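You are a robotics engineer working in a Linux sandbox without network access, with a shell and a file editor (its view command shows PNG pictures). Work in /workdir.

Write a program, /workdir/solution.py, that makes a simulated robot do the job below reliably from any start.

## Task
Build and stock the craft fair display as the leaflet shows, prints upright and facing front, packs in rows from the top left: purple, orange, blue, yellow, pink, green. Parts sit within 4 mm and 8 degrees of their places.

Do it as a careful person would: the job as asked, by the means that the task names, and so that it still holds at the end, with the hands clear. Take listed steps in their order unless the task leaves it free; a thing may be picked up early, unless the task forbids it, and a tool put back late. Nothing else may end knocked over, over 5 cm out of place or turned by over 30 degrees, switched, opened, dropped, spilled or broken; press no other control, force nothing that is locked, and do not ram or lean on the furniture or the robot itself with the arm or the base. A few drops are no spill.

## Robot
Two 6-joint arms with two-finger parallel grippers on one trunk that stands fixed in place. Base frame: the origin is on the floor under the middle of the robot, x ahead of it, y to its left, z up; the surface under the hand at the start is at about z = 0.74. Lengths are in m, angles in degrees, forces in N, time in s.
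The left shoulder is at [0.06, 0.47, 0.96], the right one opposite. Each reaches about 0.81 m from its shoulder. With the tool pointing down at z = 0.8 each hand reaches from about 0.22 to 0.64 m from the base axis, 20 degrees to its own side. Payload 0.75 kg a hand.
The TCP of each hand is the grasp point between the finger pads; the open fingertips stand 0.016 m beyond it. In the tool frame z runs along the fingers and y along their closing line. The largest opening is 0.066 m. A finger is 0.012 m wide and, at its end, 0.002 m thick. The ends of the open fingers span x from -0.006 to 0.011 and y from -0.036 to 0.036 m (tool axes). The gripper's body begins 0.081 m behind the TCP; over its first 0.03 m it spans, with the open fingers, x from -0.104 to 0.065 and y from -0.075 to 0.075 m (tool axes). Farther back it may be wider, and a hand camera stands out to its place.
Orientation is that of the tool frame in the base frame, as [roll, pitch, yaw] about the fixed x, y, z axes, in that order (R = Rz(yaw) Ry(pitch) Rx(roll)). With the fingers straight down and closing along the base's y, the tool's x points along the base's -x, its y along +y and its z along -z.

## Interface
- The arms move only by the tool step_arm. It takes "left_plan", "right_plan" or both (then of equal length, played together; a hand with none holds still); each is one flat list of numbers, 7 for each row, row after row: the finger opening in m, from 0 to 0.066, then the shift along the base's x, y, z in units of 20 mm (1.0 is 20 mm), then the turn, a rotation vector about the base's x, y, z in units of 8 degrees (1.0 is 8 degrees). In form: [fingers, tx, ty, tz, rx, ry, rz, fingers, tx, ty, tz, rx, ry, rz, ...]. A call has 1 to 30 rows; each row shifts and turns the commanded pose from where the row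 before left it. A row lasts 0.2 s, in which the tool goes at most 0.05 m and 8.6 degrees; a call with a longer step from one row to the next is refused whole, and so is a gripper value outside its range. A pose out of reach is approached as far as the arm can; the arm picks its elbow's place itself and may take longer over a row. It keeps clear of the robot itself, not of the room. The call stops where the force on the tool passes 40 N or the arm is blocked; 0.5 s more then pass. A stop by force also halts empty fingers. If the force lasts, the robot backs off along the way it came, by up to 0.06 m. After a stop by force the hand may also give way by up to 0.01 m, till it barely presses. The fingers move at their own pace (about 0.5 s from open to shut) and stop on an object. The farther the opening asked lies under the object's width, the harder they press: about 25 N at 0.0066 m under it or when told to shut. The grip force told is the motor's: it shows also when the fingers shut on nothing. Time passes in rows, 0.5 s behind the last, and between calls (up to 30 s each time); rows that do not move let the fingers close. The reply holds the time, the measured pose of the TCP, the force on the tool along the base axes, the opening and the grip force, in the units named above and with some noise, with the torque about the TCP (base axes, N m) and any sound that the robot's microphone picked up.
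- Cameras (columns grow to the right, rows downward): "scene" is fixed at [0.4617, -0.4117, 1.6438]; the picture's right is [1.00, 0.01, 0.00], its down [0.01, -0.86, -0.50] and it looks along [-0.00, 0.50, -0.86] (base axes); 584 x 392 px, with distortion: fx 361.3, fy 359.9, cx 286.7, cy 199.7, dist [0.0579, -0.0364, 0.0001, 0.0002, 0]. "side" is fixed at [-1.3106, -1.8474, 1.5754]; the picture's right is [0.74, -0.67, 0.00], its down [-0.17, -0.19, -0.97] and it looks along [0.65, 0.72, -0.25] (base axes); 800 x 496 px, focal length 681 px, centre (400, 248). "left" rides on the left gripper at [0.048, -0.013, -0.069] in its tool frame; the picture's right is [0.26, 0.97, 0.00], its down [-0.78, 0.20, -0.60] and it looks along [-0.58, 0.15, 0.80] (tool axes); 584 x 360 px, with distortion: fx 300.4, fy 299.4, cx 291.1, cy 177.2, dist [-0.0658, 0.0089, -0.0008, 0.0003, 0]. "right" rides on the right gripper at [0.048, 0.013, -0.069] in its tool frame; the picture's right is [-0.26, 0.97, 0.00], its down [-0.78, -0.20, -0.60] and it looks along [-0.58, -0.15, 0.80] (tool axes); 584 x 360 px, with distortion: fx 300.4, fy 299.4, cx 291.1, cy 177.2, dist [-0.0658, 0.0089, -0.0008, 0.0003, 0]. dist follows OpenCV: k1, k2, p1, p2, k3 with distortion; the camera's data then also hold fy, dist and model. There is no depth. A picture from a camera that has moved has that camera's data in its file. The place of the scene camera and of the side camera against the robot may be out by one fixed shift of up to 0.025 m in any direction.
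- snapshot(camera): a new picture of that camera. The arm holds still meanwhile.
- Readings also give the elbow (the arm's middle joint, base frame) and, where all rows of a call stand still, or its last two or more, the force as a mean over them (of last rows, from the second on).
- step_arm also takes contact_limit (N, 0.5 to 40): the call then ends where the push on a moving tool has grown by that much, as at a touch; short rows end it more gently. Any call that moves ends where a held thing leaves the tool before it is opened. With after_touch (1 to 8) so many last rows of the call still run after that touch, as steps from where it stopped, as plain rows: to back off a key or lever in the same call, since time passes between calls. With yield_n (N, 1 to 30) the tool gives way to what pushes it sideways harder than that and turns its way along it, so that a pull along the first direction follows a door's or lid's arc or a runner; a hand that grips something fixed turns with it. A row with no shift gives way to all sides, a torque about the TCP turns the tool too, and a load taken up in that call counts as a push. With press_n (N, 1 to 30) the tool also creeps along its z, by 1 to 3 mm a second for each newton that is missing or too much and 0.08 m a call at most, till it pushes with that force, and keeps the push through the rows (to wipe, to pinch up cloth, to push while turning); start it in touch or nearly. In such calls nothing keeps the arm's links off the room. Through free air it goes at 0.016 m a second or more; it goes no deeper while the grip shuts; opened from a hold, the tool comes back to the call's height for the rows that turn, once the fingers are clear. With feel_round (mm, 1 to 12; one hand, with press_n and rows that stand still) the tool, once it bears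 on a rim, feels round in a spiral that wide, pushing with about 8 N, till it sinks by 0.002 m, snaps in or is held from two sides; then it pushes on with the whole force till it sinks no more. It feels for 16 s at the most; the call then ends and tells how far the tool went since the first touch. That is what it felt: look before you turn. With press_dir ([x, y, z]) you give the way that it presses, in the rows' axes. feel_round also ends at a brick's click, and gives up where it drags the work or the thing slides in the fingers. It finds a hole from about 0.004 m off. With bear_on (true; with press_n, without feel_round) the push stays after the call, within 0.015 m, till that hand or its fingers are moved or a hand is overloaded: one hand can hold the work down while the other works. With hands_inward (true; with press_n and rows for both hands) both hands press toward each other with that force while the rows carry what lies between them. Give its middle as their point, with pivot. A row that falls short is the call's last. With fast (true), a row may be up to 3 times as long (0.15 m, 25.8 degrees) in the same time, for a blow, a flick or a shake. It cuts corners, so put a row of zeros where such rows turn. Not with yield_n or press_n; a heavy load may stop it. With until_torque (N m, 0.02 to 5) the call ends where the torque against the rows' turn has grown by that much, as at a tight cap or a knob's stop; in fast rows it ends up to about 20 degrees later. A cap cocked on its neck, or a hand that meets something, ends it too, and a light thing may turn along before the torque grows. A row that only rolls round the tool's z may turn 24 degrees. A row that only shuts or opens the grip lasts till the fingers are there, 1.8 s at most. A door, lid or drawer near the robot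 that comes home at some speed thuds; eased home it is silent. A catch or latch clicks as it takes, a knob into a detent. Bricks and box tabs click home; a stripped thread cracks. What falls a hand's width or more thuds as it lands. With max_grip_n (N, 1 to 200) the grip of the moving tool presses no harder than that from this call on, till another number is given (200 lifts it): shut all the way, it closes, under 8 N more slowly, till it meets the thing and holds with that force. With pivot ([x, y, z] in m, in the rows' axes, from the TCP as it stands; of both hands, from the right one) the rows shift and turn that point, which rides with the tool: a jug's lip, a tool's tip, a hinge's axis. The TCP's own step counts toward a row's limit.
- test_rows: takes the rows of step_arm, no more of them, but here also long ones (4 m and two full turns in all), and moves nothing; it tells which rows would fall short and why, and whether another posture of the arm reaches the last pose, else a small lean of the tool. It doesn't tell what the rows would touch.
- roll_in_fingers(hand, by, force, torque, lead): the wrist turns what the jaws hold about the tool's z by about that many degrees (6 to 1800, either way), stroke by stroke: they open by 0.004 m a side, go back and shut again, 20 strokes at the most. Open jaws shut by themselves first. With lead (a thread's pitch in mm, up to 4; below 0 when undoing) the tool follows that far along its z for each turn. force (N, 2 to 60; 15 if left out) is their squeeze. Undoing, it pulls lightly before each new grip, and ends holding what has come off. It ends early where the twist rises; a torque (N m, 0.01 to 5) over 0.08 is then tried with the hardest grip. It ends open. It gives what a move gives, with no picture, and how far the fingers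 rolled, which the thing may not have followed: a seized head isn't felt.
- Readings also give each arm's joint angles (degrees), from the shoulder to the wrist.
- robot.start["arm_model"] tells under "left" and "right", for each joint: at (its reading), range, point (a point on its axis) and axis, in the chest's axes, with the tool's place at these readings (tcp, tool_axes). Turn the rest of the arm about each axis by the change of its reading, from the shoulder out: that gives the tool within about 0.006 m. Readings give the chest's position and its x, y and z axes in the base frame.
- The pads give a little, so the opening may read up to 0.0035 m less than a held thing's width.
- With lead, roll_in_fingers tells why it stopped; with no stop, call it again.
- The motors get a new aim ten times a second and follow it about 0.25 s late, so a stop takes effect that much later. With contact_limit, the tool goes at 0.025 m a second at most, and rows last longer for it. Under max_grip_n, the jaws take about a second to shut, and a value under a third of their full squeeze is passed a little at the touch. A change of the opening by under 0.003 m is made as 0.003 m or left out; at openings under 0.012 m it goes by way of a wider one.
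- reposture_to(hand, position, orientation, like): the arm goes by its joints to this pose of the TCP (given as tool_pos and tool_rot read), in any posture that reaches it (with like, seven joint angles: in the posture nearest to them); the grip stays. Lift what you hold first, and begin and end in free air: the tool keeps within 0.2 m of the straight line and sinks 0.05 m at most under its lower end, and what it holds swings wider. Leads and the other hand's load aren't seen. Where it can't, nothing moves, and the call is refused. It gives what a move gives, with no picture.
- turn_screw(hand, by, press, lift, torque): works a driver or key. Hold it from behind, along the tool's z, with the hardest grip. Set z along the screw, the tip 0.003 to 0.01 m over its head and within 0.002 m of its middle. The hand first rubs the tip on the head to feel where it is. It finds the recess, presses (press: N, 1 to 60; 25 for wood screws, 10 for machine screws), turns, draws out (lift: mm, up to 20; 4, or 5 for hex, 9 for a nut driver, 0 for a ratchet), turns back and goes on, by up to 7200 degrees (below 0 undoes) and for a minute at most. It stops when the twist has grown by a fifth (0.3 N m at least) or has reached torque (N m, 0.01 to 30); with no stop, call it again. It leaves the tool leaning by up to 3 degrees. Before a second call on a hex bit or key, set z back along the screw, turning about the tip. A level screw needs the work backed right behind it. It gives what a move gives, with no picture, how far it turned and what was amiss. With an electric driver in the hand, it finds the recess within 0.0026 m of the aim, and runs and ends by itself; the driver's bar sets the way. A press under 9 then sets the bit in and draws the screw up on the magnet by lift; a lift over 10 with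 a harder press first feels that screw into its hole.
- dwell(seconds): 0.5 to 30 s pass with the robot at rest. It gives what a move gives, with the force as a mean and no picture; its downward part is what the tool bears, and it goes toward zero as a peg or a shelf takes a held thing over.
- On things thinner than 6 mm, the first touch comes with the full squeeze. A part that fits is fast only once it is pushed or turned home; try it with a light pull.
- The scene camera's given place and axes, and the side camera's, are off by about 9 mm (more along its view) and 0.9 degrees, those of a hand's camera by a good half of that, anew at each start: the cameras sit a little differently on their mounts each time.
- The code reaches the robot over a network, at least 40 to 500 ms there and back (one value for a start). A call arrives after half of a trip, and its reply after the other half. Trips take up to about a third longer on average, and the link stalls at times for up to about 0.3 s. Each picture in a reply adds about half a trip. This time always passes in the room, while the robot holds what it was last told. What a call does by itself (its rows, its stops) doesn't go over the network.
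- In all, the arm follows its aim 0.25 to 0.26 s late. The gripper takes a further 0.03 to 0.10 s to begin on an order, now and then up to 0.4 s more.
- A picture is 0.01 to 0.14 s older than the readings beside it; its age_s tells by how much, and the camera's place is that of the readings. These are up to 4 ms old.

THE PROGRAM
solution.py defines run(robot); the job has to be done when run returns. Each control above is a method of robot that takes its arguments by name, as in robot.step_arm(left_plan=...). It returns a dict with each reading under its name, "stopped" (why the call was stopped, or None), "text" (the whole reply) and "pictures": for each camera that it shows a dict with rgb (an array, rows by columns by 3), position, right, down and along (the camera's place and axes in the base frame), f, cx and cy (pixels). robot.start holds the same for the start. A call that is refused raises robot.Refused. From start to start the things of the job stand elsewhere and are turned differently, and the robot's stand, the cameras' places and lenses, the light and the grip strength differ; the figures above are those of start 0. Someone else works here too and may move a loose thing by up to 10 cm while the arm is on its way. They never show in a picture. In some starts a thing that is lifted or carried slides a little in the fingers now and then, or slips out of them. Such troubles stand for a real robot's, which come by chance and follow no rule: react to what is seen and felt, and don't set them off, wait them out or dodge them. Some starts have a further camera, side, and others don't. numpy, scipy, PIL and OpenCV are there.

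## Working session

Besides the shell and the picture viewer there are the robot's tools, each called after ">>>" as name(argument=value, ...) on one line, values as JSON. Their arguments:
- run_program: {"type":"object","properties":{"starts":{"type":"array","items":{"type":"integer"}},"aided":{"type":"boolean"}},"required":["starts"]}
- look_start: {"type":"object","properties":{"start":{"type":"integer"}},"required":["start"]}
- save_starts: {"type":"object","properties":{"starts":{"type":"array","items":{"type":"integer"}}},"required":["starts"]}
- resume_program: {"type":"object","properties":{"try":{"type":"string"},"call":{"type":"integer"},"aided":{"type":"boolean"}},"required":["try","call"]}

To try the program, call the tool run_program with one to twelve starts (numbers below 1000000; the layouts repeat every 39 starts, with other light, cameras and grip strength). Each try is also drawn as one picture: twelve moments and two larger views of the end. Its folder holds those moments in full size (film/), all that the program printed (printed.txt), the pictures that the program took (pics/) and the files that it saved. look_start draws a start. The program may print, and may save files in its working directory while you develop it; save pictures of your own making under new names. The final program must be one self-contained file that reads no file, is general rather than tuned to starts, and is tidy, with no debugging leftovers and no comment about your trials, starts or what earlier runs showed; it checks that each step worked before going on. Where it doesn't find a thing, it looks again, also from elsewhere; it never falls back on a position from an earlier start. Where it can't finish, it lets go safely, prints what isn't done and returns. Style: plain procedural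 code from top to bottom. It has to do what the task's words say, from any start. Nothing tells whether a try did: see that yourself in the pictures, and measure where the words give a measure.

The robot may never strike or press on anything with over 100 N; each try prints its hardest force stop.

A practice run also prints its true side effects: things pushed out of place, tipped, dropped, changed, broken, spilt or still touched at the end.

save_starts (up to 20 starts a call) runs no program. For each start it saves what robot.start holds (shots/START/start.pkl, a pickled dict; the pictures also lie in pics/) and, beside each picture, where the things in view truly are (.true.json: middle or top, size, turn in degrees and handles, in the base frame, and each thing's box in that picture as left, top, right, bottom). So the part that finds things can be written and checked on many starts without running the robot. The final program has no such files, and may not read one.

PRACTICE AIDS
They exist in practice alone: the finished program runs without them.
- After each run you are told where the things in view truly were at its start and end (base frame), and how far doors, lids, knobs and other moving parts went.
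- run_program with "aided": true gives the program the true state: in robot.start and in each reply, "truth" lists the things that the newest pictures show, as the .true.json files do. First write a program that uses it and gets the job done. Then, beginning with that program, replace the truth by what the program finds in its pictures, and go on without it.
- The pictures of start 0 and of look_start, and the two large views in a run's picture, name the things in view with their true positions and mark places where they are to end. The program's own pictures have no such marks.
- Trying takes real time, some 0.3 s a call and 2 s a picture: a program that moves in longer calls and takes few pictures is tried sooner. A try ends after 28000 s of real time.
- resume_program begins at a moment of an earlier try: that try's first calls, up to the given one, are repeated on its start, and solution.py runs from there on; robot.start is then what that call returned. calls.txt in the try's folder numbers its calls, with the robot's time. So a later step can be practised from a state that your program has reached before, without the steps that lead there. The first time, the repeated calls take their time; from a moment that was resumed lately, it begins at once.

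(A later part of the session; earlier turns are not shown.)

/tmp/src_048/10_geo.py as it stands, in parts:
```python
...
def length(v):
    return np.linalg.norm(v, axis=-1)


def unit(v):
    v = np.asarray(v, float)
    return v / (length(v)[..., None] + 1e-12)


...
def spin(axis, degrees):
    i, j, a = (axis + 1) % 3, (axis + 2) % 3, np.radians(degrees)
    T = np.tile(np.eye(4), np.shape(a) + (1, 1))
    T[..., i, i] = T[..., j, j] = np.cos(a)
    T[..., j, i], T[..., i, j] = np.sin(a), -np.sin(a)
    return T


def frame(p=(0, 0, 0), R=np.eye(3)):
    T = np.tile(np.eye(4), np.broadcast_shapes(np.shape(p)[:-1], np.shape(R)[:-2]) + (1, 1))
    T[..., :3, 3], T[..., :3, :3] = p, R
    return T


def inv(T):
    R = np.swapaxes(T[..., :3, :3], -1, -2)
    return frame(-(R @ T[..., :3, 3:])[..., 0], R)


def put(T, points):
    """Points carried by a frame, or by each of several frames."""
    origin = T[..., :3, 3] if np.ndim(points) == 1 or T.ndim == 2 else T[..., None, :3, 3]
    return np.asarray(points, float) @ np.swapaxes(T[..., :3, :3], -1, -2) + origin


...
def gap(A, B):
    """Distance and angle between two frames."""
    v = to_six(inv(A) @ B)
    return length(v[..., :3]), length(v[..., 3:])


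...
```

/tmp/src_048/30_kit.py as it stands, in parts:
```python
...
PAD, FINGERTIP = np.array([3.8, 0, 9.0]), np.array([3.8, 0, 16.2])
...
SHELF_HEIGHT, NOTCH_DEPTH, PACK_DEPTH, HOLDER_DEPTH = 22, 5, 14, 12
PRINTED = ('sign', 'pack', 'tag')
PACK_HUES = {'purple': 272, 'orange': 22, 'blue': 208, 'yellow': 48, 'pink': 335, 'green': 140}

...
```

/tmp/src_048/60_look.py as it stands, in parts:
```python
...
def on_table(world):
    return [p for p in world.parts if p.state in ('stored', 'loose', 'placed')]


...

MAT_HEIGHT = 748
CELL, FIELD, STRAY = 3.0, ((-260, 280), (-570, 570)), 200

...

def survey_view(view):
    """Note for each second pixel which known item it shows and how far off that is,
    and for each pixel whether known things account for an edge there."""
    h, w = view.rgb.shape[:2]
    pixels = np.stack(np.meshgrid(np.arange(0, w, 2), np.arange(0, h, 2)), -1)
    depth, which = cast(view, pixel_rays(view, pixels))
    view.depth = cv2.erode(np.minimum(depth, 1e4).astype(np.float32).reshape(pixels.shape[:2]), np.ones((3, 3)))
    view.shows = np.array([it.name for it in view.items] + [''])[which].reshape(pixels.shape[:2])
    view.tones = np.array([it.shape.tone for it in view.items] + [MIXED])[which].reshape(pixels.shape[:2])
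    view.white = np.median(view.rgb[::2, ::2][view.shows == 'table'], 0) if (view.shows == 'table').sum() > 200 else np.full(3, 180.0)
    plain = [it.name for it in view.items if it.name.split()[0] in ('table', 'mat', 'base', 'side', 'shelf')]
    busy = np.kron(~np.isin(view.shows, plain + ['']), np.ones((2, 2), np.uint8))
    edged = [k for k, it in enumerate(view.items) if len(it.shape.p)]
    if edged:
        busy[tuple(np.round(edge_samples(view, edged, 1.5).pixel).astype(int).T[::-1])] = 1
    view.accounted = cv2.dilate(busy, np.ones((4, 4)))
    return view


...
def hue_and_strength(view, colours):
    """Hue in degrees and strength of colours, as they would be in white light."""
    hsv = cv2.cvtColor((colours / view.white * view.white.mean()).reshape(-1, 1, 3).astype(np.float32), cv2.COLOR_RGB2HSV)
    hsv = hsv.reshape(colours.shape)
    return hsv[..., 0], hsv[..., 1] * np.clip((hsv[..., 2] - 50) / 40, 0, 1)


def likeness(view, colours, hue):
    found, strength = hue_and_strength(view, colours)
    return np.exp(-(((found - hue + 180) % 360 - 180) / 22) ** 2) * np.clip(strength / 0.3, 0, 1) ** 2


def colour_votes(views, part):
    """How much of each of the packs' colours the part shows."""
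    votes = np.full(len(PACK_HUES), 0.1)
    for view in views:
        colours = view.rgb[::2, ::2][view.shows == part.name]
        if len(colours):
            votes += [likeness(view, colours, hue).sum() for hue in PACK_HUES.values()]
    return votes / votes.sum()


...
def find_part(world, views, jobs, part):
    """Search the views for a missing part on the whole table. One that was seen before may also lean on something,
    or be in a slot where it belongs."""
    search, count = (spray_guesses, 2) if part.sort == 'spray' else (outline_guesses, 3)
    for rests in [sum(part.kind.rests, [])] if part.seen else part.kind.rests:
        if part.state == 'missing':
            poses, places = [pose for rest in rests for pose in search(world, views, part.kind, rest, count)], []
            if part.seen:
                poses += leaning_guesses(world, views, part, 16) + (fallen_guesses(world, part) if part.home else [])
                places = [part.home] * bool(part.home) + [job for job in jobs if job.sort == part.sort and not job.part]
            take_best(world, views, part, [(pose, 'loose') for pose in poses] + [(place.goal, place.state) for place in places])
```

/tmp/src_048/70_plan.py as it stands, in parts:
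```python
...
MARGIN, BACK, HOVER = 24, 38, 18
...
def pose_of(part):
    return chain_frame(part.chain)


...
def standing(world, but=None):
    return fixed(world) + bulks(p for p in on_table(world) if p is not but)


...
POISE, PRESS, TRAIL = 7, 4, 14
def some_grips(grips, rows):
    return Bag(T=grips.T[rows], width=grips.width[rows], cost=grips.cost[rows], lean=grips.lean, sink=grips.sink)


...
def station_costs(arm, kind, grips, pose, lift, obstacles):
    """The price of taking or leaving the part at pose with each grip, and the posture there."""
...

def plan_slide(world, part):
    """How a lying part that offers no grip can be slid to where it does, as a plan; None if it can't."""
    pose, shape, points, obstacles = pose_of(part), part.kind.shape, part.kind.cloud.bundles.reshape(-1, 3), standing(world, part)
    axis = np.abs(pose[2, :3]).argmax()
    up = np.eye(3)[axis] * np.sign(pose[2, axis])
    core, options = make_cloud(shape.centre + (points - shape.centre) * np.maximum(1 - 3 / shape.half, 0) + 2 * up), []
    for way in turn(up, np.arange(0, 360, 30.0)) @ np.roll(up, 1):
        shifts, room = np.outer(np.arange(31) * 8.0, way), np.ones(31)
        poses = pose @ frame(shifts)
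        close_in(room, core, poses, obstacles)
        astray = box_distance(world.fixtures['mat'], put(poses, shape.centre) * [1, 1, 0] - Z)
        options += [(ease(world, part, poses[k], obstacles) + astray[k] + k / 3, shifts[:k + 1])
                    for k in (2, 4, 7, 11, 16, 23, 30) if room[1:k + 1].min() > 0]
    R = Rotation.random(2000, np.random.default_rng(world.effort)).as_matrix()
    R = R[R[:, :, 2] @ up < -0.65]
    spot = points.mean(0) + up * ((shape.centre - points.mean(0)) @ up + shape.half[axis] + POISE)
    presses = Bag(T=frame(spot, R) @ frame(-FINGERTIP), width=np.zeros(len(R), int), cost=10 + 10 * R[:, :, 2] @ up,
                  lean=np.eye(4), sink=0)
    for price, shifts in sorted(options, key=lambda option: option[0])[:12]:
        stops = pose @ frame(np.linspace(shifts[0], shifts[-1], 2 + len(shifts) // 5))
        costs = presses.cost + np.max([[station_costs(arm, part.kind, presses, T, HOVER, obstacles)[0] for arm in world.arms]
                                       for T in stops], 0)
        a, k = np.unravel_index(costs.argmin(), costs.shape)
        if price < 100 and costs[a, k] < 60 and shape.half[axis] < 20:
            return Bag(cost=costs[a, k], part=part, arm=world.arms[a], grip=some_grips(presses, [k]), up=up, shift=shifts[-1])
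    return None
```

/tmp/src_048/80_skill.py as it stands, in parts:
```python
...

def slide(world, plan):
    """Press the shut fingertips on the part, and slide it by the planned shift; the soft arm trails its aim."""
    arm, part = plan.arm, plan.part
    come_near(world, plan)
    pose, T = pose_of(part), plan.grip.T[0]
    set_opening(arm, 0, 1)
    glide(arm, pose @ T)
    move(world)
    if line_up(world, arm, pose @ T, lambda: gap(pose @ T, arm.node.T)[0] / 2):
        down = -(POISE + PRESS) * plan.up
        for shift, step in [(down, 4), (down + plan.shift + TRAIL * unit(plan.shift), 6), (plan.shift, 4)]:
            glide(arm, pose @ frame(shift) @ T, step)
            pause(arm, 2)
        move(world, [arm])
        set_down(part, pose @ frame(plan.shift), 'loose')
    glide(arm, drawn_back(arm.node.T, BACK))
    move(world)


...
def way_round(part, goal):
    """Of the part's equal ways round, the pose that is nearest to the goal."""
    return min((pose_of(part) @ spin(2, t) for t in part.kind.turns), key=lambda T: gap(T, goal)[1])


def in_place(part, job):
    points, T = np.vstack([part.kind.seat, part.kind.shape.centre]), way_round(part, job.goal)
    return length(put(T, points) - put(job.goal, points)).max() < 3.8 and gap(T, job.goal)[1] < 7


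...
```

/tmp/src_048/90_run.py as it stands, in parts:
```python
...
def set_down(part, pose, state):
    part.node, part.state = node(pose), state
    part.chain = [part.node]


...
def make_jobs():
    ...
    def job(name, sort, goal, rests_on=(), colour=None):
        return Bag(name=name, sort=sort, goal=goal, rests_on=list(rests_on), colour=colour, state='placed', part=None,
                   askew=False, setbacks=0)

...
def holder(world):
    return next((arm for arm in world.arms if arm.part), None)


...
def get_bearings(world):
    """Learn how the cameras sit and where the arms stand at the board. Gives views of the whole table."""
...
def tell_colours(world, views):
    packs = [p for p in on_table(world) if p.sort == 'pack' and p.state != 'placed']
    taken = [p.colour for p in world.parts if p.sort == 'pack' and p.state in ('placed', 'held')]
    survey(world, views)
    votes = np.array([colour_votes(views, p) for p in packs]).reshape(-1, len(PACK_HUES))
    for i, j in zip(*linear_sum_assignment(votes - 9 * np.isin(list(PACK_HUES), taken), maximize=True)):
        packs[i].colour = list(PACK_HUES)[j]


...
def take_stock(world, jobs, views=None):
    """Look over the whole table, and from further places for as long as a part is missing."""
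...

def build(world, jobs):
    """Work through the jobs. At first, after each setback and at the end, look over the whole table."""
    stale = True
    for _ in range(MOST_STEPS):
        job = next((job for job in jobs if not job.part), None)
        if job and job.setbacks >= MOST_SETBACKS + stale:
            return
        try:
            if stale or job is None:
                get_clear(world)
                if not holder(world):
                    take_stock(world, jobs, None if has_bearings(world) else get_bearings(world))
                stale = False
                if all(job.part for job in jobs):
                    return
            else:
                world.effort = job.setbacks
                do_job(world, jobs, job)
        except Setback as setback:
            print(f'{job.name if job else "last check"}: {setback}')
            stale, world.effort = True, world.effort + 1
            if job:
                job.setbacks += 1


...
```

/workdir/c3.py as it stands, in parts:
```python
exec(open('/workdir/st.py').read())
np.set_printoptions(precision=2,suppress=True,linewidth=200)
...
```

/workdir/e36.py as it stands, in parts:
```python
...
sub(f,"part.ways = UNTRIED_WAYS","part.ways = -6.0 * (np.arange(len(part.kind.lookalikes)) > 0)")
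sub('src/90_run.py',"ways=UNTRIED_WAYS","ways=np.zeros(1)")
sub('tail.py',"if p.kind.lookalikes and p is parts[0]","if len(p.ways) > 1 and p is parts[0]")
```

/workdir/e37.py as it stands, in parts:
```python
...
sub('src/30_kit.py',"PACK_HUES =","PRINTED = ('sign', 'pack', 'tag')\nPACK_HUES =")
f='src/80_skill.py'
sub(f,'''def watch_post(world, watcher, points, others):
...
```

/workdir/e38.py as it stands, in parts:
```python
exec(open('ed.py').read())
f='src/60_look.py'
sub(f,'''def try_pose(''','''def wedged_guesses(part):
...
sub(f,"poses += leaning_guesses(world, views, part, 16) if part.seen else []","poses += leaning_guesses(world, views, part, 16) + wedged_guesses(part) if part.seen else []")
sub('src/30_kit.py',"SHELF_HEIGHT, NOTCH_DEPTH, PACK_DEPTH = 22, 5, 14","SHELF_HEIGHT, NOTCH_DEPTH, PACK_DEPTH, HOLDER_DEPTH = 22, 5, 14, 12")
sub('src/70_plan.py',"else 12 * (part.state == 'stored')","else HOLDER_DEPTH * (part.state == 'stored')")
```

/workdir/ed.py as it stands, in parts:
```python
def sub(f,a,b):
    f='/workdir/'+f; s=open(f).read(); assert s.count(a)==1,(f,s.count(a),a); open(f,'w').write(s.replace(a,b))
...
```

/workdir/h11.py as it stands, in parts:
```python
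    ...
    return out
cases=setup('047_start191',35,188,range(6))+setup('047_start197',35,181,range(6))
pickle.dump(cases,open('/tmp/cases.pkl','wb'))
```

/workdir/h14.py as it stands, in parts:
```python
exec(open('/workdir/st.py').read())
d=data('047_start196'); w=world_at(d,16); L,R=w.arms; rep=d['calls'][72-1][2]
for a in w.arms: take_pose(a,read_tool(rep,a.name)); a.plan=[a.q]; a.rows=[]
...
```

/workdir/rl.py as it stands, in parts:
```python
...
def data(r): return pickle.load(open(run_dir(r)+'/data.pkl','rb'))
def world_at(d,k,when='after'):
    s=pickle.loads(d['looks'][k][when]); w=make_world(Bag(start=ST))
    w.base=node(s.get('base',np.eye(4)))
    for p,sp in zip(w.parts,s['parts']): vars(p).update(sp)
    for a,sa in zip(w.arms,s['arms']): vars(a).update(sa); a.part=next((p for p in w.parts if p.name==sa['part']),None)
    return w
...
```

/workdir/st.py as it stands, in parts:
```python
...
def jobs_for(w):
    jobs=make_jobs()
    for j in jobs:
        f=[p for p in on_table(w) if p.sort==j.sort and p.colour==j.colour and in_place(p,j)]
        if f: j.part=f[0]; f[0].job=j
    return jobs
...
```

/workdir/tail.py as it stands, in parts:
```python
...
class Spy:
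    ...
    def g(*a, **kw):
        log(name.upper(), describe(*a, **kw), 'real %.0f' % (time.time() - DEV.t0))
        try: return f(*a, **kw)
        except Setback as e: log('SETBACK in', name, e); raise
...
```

```bash
cd /workdir; cat > /tmp/e.py <<'EOF'
exec(open('ed.py').read())
sub('src/30_kit.py',"PACK_HUES = {'purple': 272, 'orange': 22, 'blue': 208, 'yellow': 48, 'pink': 335, 'green': 140}",
 "PACK_HUES = {'purple': 274, 'orange': 29, 'blue': 213, 'yellow': 48, 'pink': 350, 'green': 130}")
sub('src/60_look.py',"MAT_HEIGHT = 748\n","MAT_HEIGHT, MAT_TINT = 748, np.array([0.97, 0.99, 1.03])\n")
sub('src/60_look.py','''def survey_view(view):''','''def white_of(view):
    """The colour of white: that of the table, with the tint of the mat where the table is overexposed."""
    table, mat = (view.rgb[::2, ::2][view.shows == name] for name in ('table', 'mat'))
    white = np.median(table, 0) if len(table) > 200 else np.full(3, 180.0)
    if (white.max() > 240 or len(table) <= 200) and len(mat) > 200:
        return unit((np.median(mat, 0) + 1) / MAT_TINT) * length(white)
    return white


def survey_view(view):''')
sub('src/60_look.py',"""    view.white = np.median(view.rgb[::2, ::2][view.shows == 'table'], 0) if (view.shows == 'table').sum() > 200 else np.full(3, 180.0)
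""","""    view.white = white_of(view)
""")
sub('src/60_look.py','''def colour_votes(views, part):
    """How much of each of the packs' colours the part shows."""
    votes = np.full(len(PACK_HUES), 0.1)
    for view in views:
        colours = view.rgb[::2, ::2][view.shows == part.name]
        if len(colours):
            votes += [likeness(view, colours, hue).sum() for hue in PACK_HUES.values()]
    return votes / votes.sum()
''','''def colour_misfits(views, part):
    """How far the part's mean hue is from each of the packs' colours. Squared, so that a colour cast keeps their order."""
    total = 0j
    for view in views:
        colours = view.rgb[::2, ::2][view.shows == part.name]
        if len(colours):
            hue, strength = hue_and_strength(view, colours)
            total += (np.exp(1j * np.radians(hue)) * np.clip(strength / 0.3, 0, 1) ** 2).sum()
    return np.angle(total * np.exp(-1j * np.radians(list(PACK_HUES.values())))) ** 2 * min(abs(total) / 30, 1)
''')
sub('src/90_run.py','''    votes = np.array([colour_votes(views, p) for p in packs]).reshape(-1, len(PACK_HUES))
    for i, j in zip(*linear_sum_assignment(votes - 9 * np.isin(list(PACK_HUES), taken), maximize=True)):
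''','''    misfits = np.array([colour_misfits(views, p) for p in packs]).reshape(-1, len(PACK_HUES))
    for i, j in zip(*linear_sum_assignment(misfits + 100 * np.isin(list(PACK_HUES), taken))):
''')
sub('src/70_plan.py','''def plan_slide(world, part):''','''def plan_push(world, part, spot, up, shifts):
    """How shut fingertips can bear on a spot of the part while it goes through the shifts, as a plan; None if they can't."""
    R = Rotation.random(2000, np.random.default_rng(world.effort)).as_matrix()
    R = R[R[:, :, 2] @ up < -0.65]
    presses = Bag(T=frame(spot + POISE * up, R) @ frame(-FINGERTIP), width=np.zeros(len(R), int), cost=10 + 10 * R[:, :, 2] @ up,
                  lean=np.eye(4), sink=0)
    costs = presses.cost + np.max([[station_costs(arm, part.kind, presses, T, HOVER, standing(world, part))[0] for arm in world.arms]
                                   for T in pose_of(part) @ frame(shifts)], 0)
    a, k = np.unravel_index(costs.argmin(), costs.shape)
    if costs[a, k] < 60:
        return Bag(cost=costs[a, k], part=part, arm=world.arms[a], grip=some_grips(presses, [k]), up=up, shift=shifts[-1])
    return None


def plan_slide(world, part):''')
s=open('src/70_plan.py').read()
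i=s.index("    R = Rotation.random(2000, np.random.default_rng(world.effort)).as_matrix()", s.index('def plan_slide'))
s=s[:i]+'''    spot = points.mean(0) + up * ((shape.centre - points.mean(0)) @ up + shape.half[axis])
    for price, shifts in sorted(options, key=lambda option: option[0])[:12]:
        if price < 100 and shape.half[axis] < 20:
            plan = plan_push(world, part, spot, up, np.linspace(shifts[0], shifts[-1], 2 + len(shifts) // 5))
            if plan:
                return plan
    return None
'''
open('src/70_plan.py','w').write(s)
sub('src/80_skill.py','''def slide(world, plan):
    """Press the shut fingertips on the part, and slide it by the planned shift; the soft arm trails its aim."""''','''def push(world, plan):
    """Press the shut fingertips on the part, and move it by the planned shift; sideways, the soft arm trails its aim."""''')
sub('src/80_skill.py','''        down = -(POISE + PRESS) * plan.up
        for shift, step in [(down, 4), (down + plan.shift + TRAIL * unit(plan.shift), 6), (plan.shift, 4)]:''','''        down, lead = -(POISE + PRESS) * plan.up, TRAIL * unit(plan.shift * (plan.up == 0))
        for shift, step in [(down, 4), (down + plan.shift + lead, 6), (plan.shift, 4)]:''')
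sub('src/80_skill.py','''def in_place(part, job):
    points, T = np.vstack([part.kind.seat, part.kind.shape.centre]), way_round(part, job.goal)
    return length(put(T, points) - put(job.goal, points)).max() < 3.8 and gap(T, job.goal)[1] < 7
''','''def in_place(part, job, within=3.8):
    points, T = np.vstack([part.kind.seat, part.kind.shape.centre]), way_round(part, job.goal)
    return length(put(T, points) - put(job.goal, points)).max() < within and gap(T, job.goal)[1] < 7
''')
sub('src/90_run.py',"                slide(world, plan)","                push(world, plan)")
sub('src/90_run.py',"askew=False, setbacks=0)","askew=False, setbacks=0, presses=0)")
sub('src/90_run.py','''def build(world, jobs):''','''def press_down(world, jobs):
    """If a side stands lifted in its slot, press it home by a shelf that lies on it. Tells whether that was tried."""
    near = [(job, part) for job in jobs for part in on_table(world)
            if part.sort == job.sort and part.colour == job.colour and in_place(part, job, 16)]
    shelves = sorted((part for _, part in near if part.sort == 'shelf'), key=lambda part: abs(pose_of(part)[0, 3]))
    for job, side in near:
        lifted = put(pose_of(side), side.kind.seat)[:, 2].max() - job.goal[2, 3]
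        if job.sort == 'side' and lifted > 2.5 and job.presses < 3:
            for shelf in shelves[job.presses:] + shelves[:job.presses]:
                end = np.sign(put(inv(pose_of(shelf)), job.goal[:3, 3])[1])
                plan = plan_push(world, shelf, np.array([0, 80 * end, SHELF_HEIGHT]), Z, np.outer([0, -POISE], Z))
                if plan:
                    job.presses, plan.shift = job.presses + 1, -min(lifted + 3, 12) * Z
                    push(world, plan)
                    for place, part in near:
                        set_down(part, way_round(part, place.goal) if in_place(part, place, 1) else place.goal, 'placed')
                    return True
    return False


def build(world, jobs):''')
sub('src/90_run.py',"way_round(part, place.goal) if in_place(part, place, 1) else place.goal","place.goal")
sub('src/90_run.py','''get_bearings(world))
                stale = False''','''get_bearings(world))
                    while press_down(world, jobs):
                        take_stock(world, jobs)
                stale = False''')
EOF
python /tmp/e.py; grep -n "slide(\|colour_votes" src/* tail.py; tail -32 src/70_plan.py
cat > c4.py <<'EOF'
exec(open('/workdir/st.py').read())
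np.set_printoptions(precision=2,suppress=True,linewidth=200)
import time
def gs(g): T = g.T[0]; return 'p%s a%s' % (put(T, FINGERTIP).round().astype(int), T[:3, 2].round(2))
def push(world,plan): print('   push',plan.part.name,plan.arm.name,'%.1f'%plan.cost,gs(plan.grip),plan.shift)
for run in ('047_start191','047_start196','047_start199'):
    d=data(run); n=len(d['looks'])
    for k in (int(n*.3),int(n*.42),n-1):
      for sgn in (1,-1):
        w=world_at(d,k); jobs=jobs_for(w)
        if holder(w): continue
        R=frame((0,-85*sgn,3))@spin(0,2.6*sgn)@frame((0,85*sgn,-3))
        for p in w.parts:
            if p.state=='placed' and p.sort not in('tag','spray'): set_down(p,R@pose_of(p),'placed')
        print(run,k,sgn,sum(bool(j.part) for j in jobs)); t=time.time(); print('   ',press_down(w,jobs),press_down(w,jobs),'%.1fs'%(time.time()-t))
EOF
OMP_NUM_THREADS=1 python c4.py
```

```text
src/70_plan.py:411:def plan_slide(world, part):
src/90_run.py:183:            plan = plan_slide(world, parts[job.setbacks % len(parts)]) if job.setbacks else None
    R = Rotation.random(2000, np.random.default_rng(world.effort)).as_matrix()
    R = R[R[:, :, 2] @ up < -0.65]
    presses = Bag(T=frame(spot + POISE * up, R) @ frame(-FINGERTIP), width=np.zeros(len(R), int), cost=10 + 10 * R[:, :, 2] @ up,
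                  lean=np.eye(4), sink=0)
    costs = presses.cost + np.max([[station_costs(arm, part.kind, presses, T, HOVER, standing(world, part))[0] for arm in world.arms]
                                   for T in pose_of(part) @ frame(shifts)], 0)
    a, k = np.unravel_index(costs.argmin(), costs.shape)
    if costs[a, k] < 60:
        return Bag(cost=costs[a, k], part=part, arm=world.arms[a], grip=some_grips(presses, [k]), up=up, shift=shifts[-1])
    return None


def plan_slide(world, part):
    """How a lying part that offers no grip can be slid to where it does, as a plan; None if it can't."""
    pose, shape, points, obstacles = pose_of(part), part.kind.shape, part.kind.cloud.bundles.reshape(-1, 3), standing(world, part)
    axis = np.abs(pose[2, :3]).argmax()
    up = np.eye(3)[axis] * np.sign(pose[2, axis])
    core, options = make_cloud(shape.centre + (points - shape.centre) * np.maximum(1 - 3 / shape.half, 0) + 2 * up), []
    for way in turn(up, np.arange(0, 360, 30.0)) @ np.roll(up, 1):
        shifts, room = np.outer(np.arange(31) * 8.0, way), np.ones(31)
        poses = pose @ frame(shifts)
        close_in(room, core, poses, obstacles)
        astray = box_distance(world.fixtures['mat'], put(poses, shape.centre) * [1, 1, 0] - Z)
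        options += [(ease(world, part, poses[k], obstacles) + astray[k] + k / 3, shifts[:k + 1])
                    for k in (2, 4, 7, 11, 16, 23, 30) if room[1:k + 1].min() > 0]
    spot = points.mean(0) + up * ((shape.centre - points.mean(0)) @ up + shape.half[axis])
    for price, shifts in sorted(options, key=lambda option: option[0])[:12]:
        if price < 100 and shape.half[axis] < 20:
            plan = plan_push(world, part, spot, up, np.linspace(shifts[0], shifts[-1], 2 + len(shifts) // 5))
            if plan:
                return plan
    return None
047_start191 25 1 4
   push shelf 2 left 4.3 p[ 0 80 29] a[ 0.29 -0.11 -0.95] [ -0.    -0.   -10.69]
    True False 0.1s
047_start191 25 -1 4
   push shelf 2 left 4.3 p[  0 -80  29] a[ 0.31 -0.25 -0.92] [ -0.    -0.   -10.57]
    True False 0.1s
047_start191 35 1 6
   push shelf 2 left 4.0 p[ 0 80 29] a[ 0.24  0.03 -0.97] [ -0.    -0.   -10.78]
    True False 0.1s
047_start191 35 -1 6
   push shelf 2 left 4.2 p[  0 -80  29] a[ 0.31 -0.25 -0.92] [ -0.    -0.   -10.79]
    True False 0.1s
047_start191 84 1 14
   push shelf 2 left 16.9 p[ 0 80 29] a[ 0.13 -0.61 -0.78] [ -0.    -0.   -10.78]
    True False 0.1s
047_start191 84 -1 14
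   push shelf 2 right 22.9 p[  0 -80  29] a[ 0.38  0.15 -0.91] [ -0.    -0.   -10.79]
    True False 0.1s
047_start196 23 1 3
   push shelf 1 left 5.1 p[ 0 80 29] a[ 0.29 -0.11 -0.95] [ -0.   -0.  -11.5]
    True False 0.1s
047_start196 23 -1 3
   push shelf 1 left 4.8 p[  0 -80  29] a[ 0.31 -0.25 -0.92] [ -0.    -0.   -10.81]
    True False 0.1s
047_start196 32 1 5
   push shelf 2 left 4.3 p[ 0 80 29] a[ 0.29 -0.11 -0.95] [ -0.    -0.   -10.52]
    True False 0.1s
047_start196 32 -1 5
   push shelf 2 left 4.1 p[  0 -80  29] a[ 0.31 -0.25 -0.92] [ -0.    -0.   -10.45]
    True False 0.1s
047_start196 77 1 14
   push shelf 2 left 11.5 p[ 0 80 29] a[ 0.33 -0.66 -0.68] [ -0.   -0.  -10.6]
    True False 0.1s
047_start196 77 -1 14
   push shelf 2 right 21.5 p[  0 -80  29] a[ 0.38  0.15 -0.91] [ -0.    -0.   -10.46]
    True False 0.1s
047_start199 22 1 4
   push shelf 2 left 4.1 p[ 0 80 29] a[ 0.24  0.03 -0.97] [ -0.    -0.   -10.48]
    True False 0.1s
047_start199 22 -1 4
   push shelf 2 left 4.5 p[  0 -80  29] a[ 0.31 -0.25 -0.92] [ -0.    -0.   -10.68]
    True False 0.1s
047_start199 31 1 6
   push shelf 2 left 4.4 p[ 0 80 29] a[ 0.24  0.03 -0.97] [ -0.    -0.   -11.04]
    True False 0.1s
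047_start199 31 -1 6
   push shelf 2 left 4.5 p[  0 -80  29] a[ 0.31 -0.25 -0.92] [ -0.    -0.   -11.12]
    True False 0.1s
047_start199 73 1 14
   push shelf 2 left 15.8 p[ 0 80 29] a[ 0.51 -0.2  -0.83] [ -0.    -0.   -11.04]
    True False 0.1s
047_start199 73 -1 14
   push shelf 2 right 19.7 p[  0 -80  29] a[ 0.38  0.15 -0.91] [ -0.    -0.   -11.12]
    True False 0.1s
```

```bash
cd /workdir && cat src/90_run.py && cat c1.py && cat c4.py
```

```text
# ---------------------------------------------------------------- the job

MOST_STEPS, MOST_SETBACKS = 80, 7


def make_part(world, kind, name, pose=None):
    part = Bag(kind=world.kinds[kind], sort=kind, name=name, state='missing', node=node(np.eye(4)), job=None, colour=None,
               home=None, seen=False, ways=np.zeros(1))
    part.chain = [part.node]
    if pose is not None:
        set_down(part, pose, 'stored')
        part.home = Bag(goal=pose, state='stored', rests_on=[])
    return part


def set_down(part, pose, state):
    part.node, part.state = node(pose), state
    part.chain = [part.node]


def make_world(robot):
    world = Bag(robot=robot, fixtures=fixture_shapes(), kinds=part_kinds(), effort=0, base=node(np.eye(4)),
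                room=room_shapes(), stand=block((-300, 190), (-600, 600), (600, 838), DARK),
                arms=[make_arm(robot.start, 'left', -1), make_arm(robot.start, 'right', 1)])
    world.parts = [make_part(world, 'side', f'side {k + 1}', frame(p)) for k, p in enumerate(RACKS)]
    world.parts += [make_part(world, 'pack', f'pack {k + 1}', frame(p)) for k, p in enumerate(PACK_HOLDERS)]
    world.parts += [make_part(world, 'shelf', f'shelf {k + 1}') for k in range(3)]
    world.parts += [make_part(world, 'sign', 'sign', frame(SIGN_HOLDER)), make_part(world, 'spray', 'spray'),
                    make_part(world, 'tag', 'tag', frame(TAG_HOLDER))]
    return world


def make_jobs():
    """The leaflet's steps, in its order."""
    def job(name, sort, goal, rests_on=(), colour=None):
        return Bag(name=name, sort=sort, goal=goal, rests_on=list(rests_on), colour=colour, state='placed', part=None,
                   askew=False, setbacks=0, presses=0)

    sides = [job(f'{name} side', 'side', frame((0, y, 3))) for name, y in zip(('left', 'right'), SIDE_SLOTS)]
    shelves = [job(f'{name} shelf', 'shelf', frame((x, 0, z - NOTCH_DEPTH)), sides)
               for name, (x, z) in zip(('bottom', 'middle', 'top'), STEPS)]
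    packs = []
    for k, colour in enumerate(PACK_HUES):
        shelf = shelves[2 - k // 2]
        slot = shelf.goal @ frame((0, 40 - 80 * (k % 2), SHELF_HEIGHT - PACK_DEPTH))
        packs.append(job(f'{colour} pack', 'pack', slot, [shelf], colour))
    return [*sides, *shelves, job('sign', 'sign', frame(SIGN_SLOT), sides), *packs,
            job('tester spray', 'spray', frame(POCKET, turn(Z, -90))), job('price tag', 'tag', frame(TAG_SLOT))]


def plan_held(world, arm, job, ends):
    """How the held part gets to its goal: straight from this hand, with its way round, or by a handover."""
    part, grip = arm.part, held_grip(arm)
    costs = [station_costs(arm, part.kind, grip, job.goal @ spin(2, t), part.kind.depth + HOVER, standing(world))[0][0]
             for t in part.kind.turns]
    limit = min(min(costs), 90)
    plan = Bag(taken=None, way=part.kind.turns[np.argmin(costs)]) if min(costs) < 90 else None
    for twice in (False, True):
        if limit > ends[arm.name].cost.min() + 3 * HANDOVER_COST * (1 + twice) or plan is None:
            found = plan_from(world, part, arm, grip, np.zeros(1), arm.q[None], ends, limit, twice)
            if found:
                plan, limit = found, found.cost
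    if plan is None:
        raise Setback(f'no way to bring the {part.name} to its place')
    return plan


def holder(world):
    return next((arm for arm in world.arms if arm.part), None)


def ends_of(world, part, job):
    return ends_for(world, part, job.goal, part.kind.depth + HOVER, standing(world, part))


def bring(world, job, ends):
    """Bring the held part to the job's goal, from hand to hand if need be."""
    for _ in range(4):
        plan = plan_held(world, holder(world), job, ends)
        if not plan.taken:
            return put_in(world, holder(world), job, plan.way)
        hand_over(world, plan)
    raise Setback('no grip reaches the place')


def put_back(world, jobs):
    """Put the held part into its holder, or upright on a free spot of the mat, or at worst down as it is held."""
    part = holder(world).part
    place = part.home or resting_place(world, jobs, part)
    try:
        bring(world, place, ends_of(world, part, place))
    except Setback:
        arm = holder(world)
        if not arm:
            raise
        get_clear(world)
        spots = free_spots(world, jobs, part, (tool_at(arm, PARKED) @ in_hand(arm))[:3, :3])
        pose = min(spots, key=lambda T: station_costs(arm, part.kind, held_grip(arm), T, HOVER, standing(world))[0][0])
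        put_in(world, arm, Bag(goal=pose, state='loose', rests_on=[]), 0)


def surroundings_at(world, jobs, part):
    """What will stand on the table when the part's turn comes at the latest."""
    earlier = jobs[:max(k for k, job in enumerate(jobs) if job.sort == part.sort)]
    staying = [p for p in on_table(world) if p is not part and all(p.sort != job.sort for job in earlier)]
    return fixed(world) + bulks(staying) + [(world.kinds[job.sort].bulk, job.goal) for job in earlier]


def off_the_mat(part):
    """Whether the part leans or lies on something."""
    T = pose_of(part)
    return np.abs(T[2, :3]).max() < 0.99 or put(T, part.kind.cloud.bundles)[..., 2].min() > 5


def in_the_way(world, jobs, part):
    """Whether the part lies where the display is to stand, or would be shut in by it."""
    pose, room = pose_of(part), np.full(1, 20.0)
    close_in(room, part.kind.cloud, pose[None], [(world.kinds[job.sort].bulk, job.goal) for job in jobs if not job.part])
    return room[0] < 20 or ease(world, part, pose, surroundings_at(world, jobs, part)) > ease(world, part, pose, standing(world, part)) + 12


def free_spots(world, jobs, part, R):
    """Poses on the mat at which the part, turned by R, is clear of the rest and of the display, the best first."""
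    rng, count = np.random.default_rng(world.effort), 400
    points = part.kind.cloud.bundles.reshape(-1, 3) @ R.T
    middles = rng.uniform([-165, -410, 0], [20, 410, 0], (count, 3))
    poses = frame(middles - [*(R @ part.kind.shape.centre)[:2], points[:, 2].min()], R)
    room = np.minimum(480 - np.abs(middles[:, 1]) - np.ptp(points[:, 1]) / 2, 75)
    close_in(room, part.kind.cloud, poses, standing(world, part)[2:] + [(world.kinds[job.sort].bulk, job.goal) for job in jobs])
    order = np.argsort(np.abs(middles[:, 1] - pose_of(part)[1, 3]) / 30 + 30 * (np.abs(middles[:, 1]) < 180) - room)
    return [poses[k] for k in order[:20] if room[k] > 15 or k == order[0]]


def resting_place(world, jobs, part):
    """A place on the mat where the part can stand till it is needed."""
    spots, later = free_spots(world, jobs, part, turn(Z, -90 * (part.sort == 'spray'))), surroundings_at(world, jobs, part)
    return Bag(goal=next((T for T in spots[:10] if ease(world, part, T, later) < 8), spots[0]), state='loose', rests_on=[])


def carry(world, plan, place, ends):
    pick_up(world, plan)
    if plan.taken:
        hand_over(world, plan)
    bring(world, place, ends)


def clear_the_way(world, jobs, job):
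    """Move a loose part to a free spot if the job would shut it in. Tells whether one was moved."""
    for part in on_table(world):
        if part.state == 'loose' and not part.home and part.sort != job.sort and in_the_way(world, jobs, part):
            place = resting_place(world, jobs, part)
            ends = ends_of(world, part, place)
            plan = plan_pick(world, [part], ends, 60)
            if plan:
                carry(world, plan, place, ends)
                return True
    return False


def do_job(world, jobs, job):
    def suits(part):
        return part.sort == job.sort and part.colour == job.colour and not part.job

    if holder(world) and (not suits(holder(world).part) or job.setbacks % 4 == 3):
        put_back(world, jobs)
        return take_stock(world, jobs)
    if holder(world):
        part = holder(world).part
        bring(world, job, ends_of(world, part, job))
    elif job.setbacks < 3 and clear_the_way(world, jobs, job):
        return
    else:
        parts = [p for p in on_table(world) if suits(p)]
        if not parts or (job.setbacks < 3 and any(suits(p) for p in lost_parts(world))):
            raise Setback('the part is not found')
        strays = [p for p in parts if p.state != 'stored' and len(parts) > 1]
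        urgent = [p for p in strays if p.home or off_the_mat(p)] or [p for p in strays if in_the_way(world, jobs, p)]
        ends = ends_of(world, (urgent or parts)[0], job)
        plan = plan_pick(world, urgent, ends) or plan_pick(world, parts, ends)
        if plan is None:
            plan = plan_slide(world, parts[job.setbacks % len(parts)]) if job.setbacks else None
            if plan:
                push(world, plan)
            raise Setback(f'the {plan.part.name} had to be slid to where it can be taken' if plan else 'no way to take the part')
        part = plan.part
        carry(world, plan, job, ends)
    job.part, job.askew, part.job = part, False, job


def overview(world, views, times, reach=0, tries=30):
    """Add views from above till each spot of the mat, and as far as reach around it, is in so many of them."""
    spots = cells((-205 - reach / 5, 160 + reach * 0.7), (-450 - reach, 460 + reach), 28)
    spots[..., 2] = ground_under(world, spots) + 20
    for _ in range(5):
        survey(world, views)
        short = (np.full(spots.shape[:2], times) - sum(laid_out(view, spots)[1] for view in views)).clip(0)
        short *= np.all([distance_to(shape, put(inv(T), spots)) > 12 for shape, T in standing(world)[3:]], 0)
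        arms = []
        for arm in world.arms:
            points = np.repeat(spots.reshape(-1, 3), (short * (spots[..., 1] * arm.side < 0)).ravel(), 0)
            other, world.effort = other_arm(world, arm), world.effort + 1
            if len(points) > 5 * times or (tries > 100 and len(arm.fixes) < 3):
                points = points if len(points) else spots.reshape(-1, 3)
                q = find_view(world, arm, points[::1 + len(points) // 200], 330, 450, swept_by(other, other.plan[-1:]), (50, 90), 3)
                if q is not None:
                    go_empty(world, arm, q, WIDE_OPEN)
                    arms.append(arm)
        if not arms:
            break
        move(world)
        for arm in arms:
            m = look(world, [arm], tries=tries)
            views += m.views if m else []
    return views


def has_bearings(world):
    return all(len(arm.fixes) >= 2 for arm in world.arms)


def get_bearings(world):
    """Learn how the cameras sit and where the arms stand at the board. Gives views of the whole table."""
    scenes = [scene_view(world, world.robot.start['pictures']['scene'])]
    calibrate_cameras(world)
    for attempt in range(4):
        scenes.append(scene_view(world, world.robot.snapshot(camera='scene')['pictures']['scene']))
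        if find_board(world, scenes):
            views = overview(world, [], 2, tries=400)
            if has_bearings(world):
                return views
        for arm in world.arms:
            follow(arm, [arm.q, PARKED - [25, 15 + 8 * attempt, 0, 0, 0, 0]])
        move(world)
    raise Setback('the board is not found')


def follow_base(world, jobs, views):
    """If the base has been pushed, take the places and the parts in it along."""
    was = world.base.T
    furnish(world, views)
    doubt(world.base, [4, 4, 0.01, 0.01, 0.01, 1.5])
    m = fit(views, [world.base], {'base'}, 100)
    shift, ends = world.base.T @ inv(was), np.outer([-170, 170], Y)
    if share_found(m, ['base'])[0] < 0.7 or length(put(shift, ends) - ends).max() < 1:
        world.base.T = was
        return
    for job in jobs:
        job.goal = shift @ job.goal
    for part in world.parts:
        if part.state == 'placed':
            set_down(part, shift @ pose_of(part), 'placed')


def review(world, jobs, views):
    """Check the parts on the table against the views, and which of the jobs are done."""
    for part in on_table(world):
        was, state = pose_of(part), part.state
        doubt_part(part)
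        furnish(world, views)
        m = seek(views, part, [], set(), [0, 0.25, 1, 3], 0.86 if state == 'loose' else 0.62)
        shift = length(put(pose_of(part), part.kind.cloud.bundles) - put(was, part.kind.cloud.bundles)).max()
        if not sees(m, part) or (state != 'loose' and shift < 3):
            set_down(part, was, 'missing' if refutes(m, part) else state)
        part.seen = True
        if not could_be(world, part, pose_of(part), state):
            set_down(part, was, 'missing')
    for job in reversed(jobs):
        fitting = [p for p in on_table(world) if p.sort == job.sort and p.colour == job.colour and in_place(p, job)]
        laden = job.part and any(j.part and any(job is under for under in j.rests_on) for j in jobs)
        job.part, job.askew = fitting[0] if fitting else job.part if laden else None, not fitting
        if job.part:
            set_down(job.part, way_round(job.part, job.goal), 'placed')
    for part in world.parts:
        part.job = next((job for job in jobs if job.part is part), None)


def tell_colours(world, views):
    packs = [p for p in on_table(world) if p.sort == 'pack' and p.state != 'placed']
    taken = [p.colour for p in world.parts if p.sort == 'pack' and p.state in ('placed', 'held')]
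    survey(world, views)
    misfits = np.array([colour_misfits(views, p) for p in packs]).reshape(-1, len(PACK_HUES))
    for i, j in zip(*linear_sum_assignment(misfits + 100 * np.isin(list(PACK_HUES), taken))):
        packs[i].colour = list(PACK_HUES)[j]


def look_round(world, views, part):
    """Add near views, from all sides, of the spot where the part was last."""
    spot = frame(put(pose_of(part), part.kind.shape.centre) * [1, 1, 0])
    points, unknown = put(spot, grid((-80, 0, 80), (-80, 0, 80), (20, 70))), (block((-130, 130), (-130, 130), (0, 100), MIXED), spot)
    for arm in world.arms:
        other = other_arm(world, arm)
        travel(world, other, PARKED)
        for slope, heading in [((25, 50), (-126, -45)), ((25, 50), (-30, 30)), ((25, 50), (45, 126)), ((60, 90), (-126, 126))]:
            q = find_view(world, arm, points, 230, 360, swept_by(other, [PARKED]) + [unknown], slope, 3, heading)
            if q is not None:
                go_empty(world, arm, q, WIDE_OPEN)
                move(world)
                m = look(world, [arm])
                views += m.views if m else []
        move(world)
    survey(world, views)


def lost_parts(world):
    return [p for p in world.parts if p.state == 'missing' and p.seen]


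def find_parts(world, jobs, views, parts, visited):
    """Search for the missing parts. One that was seen before is looked for from near by, unless that spot has been visited."""
    survey(world, views)
    for part in parts:
        if part.seen and all(length(pose_of(part)[:2, 3] - spot) > 80 for spot in visited):
            visited.append(pose_of(part)[:2, 3])
            look_round(world, views, part)
        find_part(world, views, jobs, part)


def take_stock(world, jobs, views=None):
    """Look over the whole table, and from further places for as long as a part is missing."""
    views, visited = views or overview(world, [], 1), []
    follow_base(world, jobs, views)
    find_parts(world, jobs, views, lost_parts(world), visited)
    for times in (2, 3, None):
        review(world, jobs, views)
        find_parts(world, jobs, views, [p for p in world.parts if p.state == 'missing'], visited)
        tell_colours(world, views)
        if times is None or all(p.state != 'missing' for p in world.parts):
            return review(world, jobs, views)
        overview(world, views, times, 100)


def press_down(world, jobs):
    """If a side stands lifted in its slot, press it home by a shelf that lies on it. Tells whether that was tried."""
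    near = [(job, part) for job in jobs for part in on_table(world)
            if part.sort == job.sort and part.colour == job.colour and in_place(part, job, 16)]
    shelves = sorted((part for _, part in near if part.sort == 'shelf'), key=lambda part: abs(pose_of(part)[0, 3]))
    for job, side in near:
        lifted = put(pose_of(side), side.kind.seat)[:, 2].max() - job.goal[2, 3]
        if job.sort == 'side' and lifted > 2.5 and job.presses < 3:
            for shelf in shelves[job.presses:] + shelves[:job.presses]:
                end = np.sign(put(inv(pose_of(shelf)), job.goal[:3, 3])[1])
                plan = plan_push(world, shelf, np.array([0, 80 * end, SHELF_HEIGHT]), Z, np.outer([0, -POISE], Z))
                if plan:
                    job.presses, plan.shift = job.presses + 1, -min(lifted + 3, 12) * Z
                    push(world, plan)
                    for place, part in near:
                        set_down(part, place.goal, 'placed')
                    return True
    return False


def build(world, jobs):
    """Work through the jobs. At first, after each setback and at the end, look over the whole table."""
    stale = True
    for _ in range(MOST_STEPS):
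        job = next((job for job in jobs if not job.part), None)
        if job and job.setbacks >= MOST_SETBACKS + stale:
            return
        try:
            if stale or job is None:
                get_clear(world)
                if not holder(world):
                    take_stock(world, jobs, None if has_bearings(world) else get_bearings(world))
                    while press_down(world, jobs):
                        take_stock(world, jobs)
                stale = False
                if all(job.part for job in jobs):
                    return
            else:
                world.effort = job.setbacks
                do_job(world, jobs, job)
        except Setback as setback:
            print(f'{job.name if job else "last check"}: {setback}')
            stale, world.effort = True, world.effort + 1
            if job:
                job.setbacks += 1


def withdraw(world, jobs):
    """Put down what is still held, and take the hands clear of the table."""
    for world.effort in range(3):
        try:
            get_clear(world)
            if holder(world):
                put_back(world, jobs)
            for arm in world.arms:
                travel(world, arm, PARKED)
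            return move(world)
        except Setback as setback:
            print(f'withdrawing: {setback}')


def run(robot):
    world, jobs = make_world(robot), make_jobs()
    build(world, jobs)
    withdraw(world, jobs)
    undone = [job.name for job in jobs if not job.part or job.askew]
    print('Not done: ' + ', '.join(undone) if undone else 'The display is built and stocked.')
exec(open('/workdir/st.py').read())
import json
from multiprocessing import Pool
def samples(w,views):
    survey(w,views); out=[]
    for v in views:
        half=v.rgb[::2,::2]; cam=chain_frame(v.chain); rec=dict(white=v.white,table=half[v.shows=='table'][::20].astype(np.uint8),mat=half[v.shows=='mat'][::20].astype(np.uint8),packs={})
        for p in w.parts:
            if p.sort=='pack':
                px=np.argwhere(v.shows==p.name)[:,::-1]*2
                if len(px):
                    rays=pixel_rays(v,px); dep,_=cast(v,rays); pts=put(inv(pose_of(p))@cam,rays.reshape(-1,3)*dep[:,None])
                    rec['packs'][p.name]=(half[v.shows==p.name].astype(np.uint8),pts.astype(np.float32))
        out.append(rec)
    return out
def go(f):
    try:
        d=pickle.load(open(f+'/data.pkl','rb')); ks=[]
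        for k,L in enumerate(d['looks']):
            if L['parts']: break
            ks.append(k)
        w=world_at(d,ks[-1]); return f,samples(w,views_of(d,ks))
    except Exception as e: return f,None
def from_pics(f,names,base):
    w=make_world(Bag(start=ST)); views=[]
    for n in names:
        pic=json.load(open(f'{f}/pics/{n}.json')); pic['rgb']=cv2.imread(f'{f}/pics/{n}.png')[...,::-1]
        cam=node(frame(-np.array([*base,748.]))@read_camera(pic)); doubt(cam,[18,18,12,3,3,3])
        v=make_view(pic,[cam]); a=w.arms['right' in n]; fing=finger_items([cam,node(inv(a.mount.T))],66); v.items=table_items(w)+fing
        m=fit([v],[cam],known_names(w),1500,4); print(n,share_found(m,known_names(w)),flush=True); views.append(frozen(v,fing))
    return f,samples(w,views)
if sys.argv[1]=='228': pickle.dump(from_pics('runs/049_start228',['012_right','015_right','019_right','023_right'],(445,106)),open('/tmp/c228.pkl','wb'))
else:
    fs=sorted(sum((glob.glob(f'runs/0{k}_*') for k in (26,27,28,29,30,33,34,41,42,43,44,45,46,47,25,20)),[]))
    with Pool(2) as P: r=[x for x in P.map(go,[f for f in fs if os.path.exists(f+'/data.pkl')],1) if x[1]]
    pickle.dump(r,open('/tmp/call.pkl','wb')); print(len(r))
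exec(open('/workdir/st.py').read())
np.set_printoptions(precision=2,suppress=True,linewidth=200)
import time
def gs(g): T = g.T[0]; return 'p%s a%s' % (put(T, FINGERTIP).round().astype(int), T[:3, 2].round(2))
def push(world,plan): print('   push',plan.part.name,plan.arm.name,'%.1f'%plan.cost,gs(plan.grip),plan.shift)
for run in ('047_start191','047_start196','047_start199'):
    d=data(run); n=len(d['looks'])
    for k in (int(n*.3),int(n*.42),n-1):
      for sgn in (1,-1):
        w=world_at(d,k); jobs=jobs_for(w)
        if holder(w): continue
        R=frame((0,-85*sgn,3))@spin(0,2.6*sgn)@frame((0,85*sgn,-3))
        for p in w.parts:
            if p.state=='placed' and p.sort not in('tag','spray'): set_down(p,R@pose_of(p),'placed')
        print(run,k,sgn,sum(bool(j.part) for j in jobs)); t=time.time(); print('   ',press_down(w,jobs),press_down(w,jobs),'%.1fs'%(time.time()-t))
```

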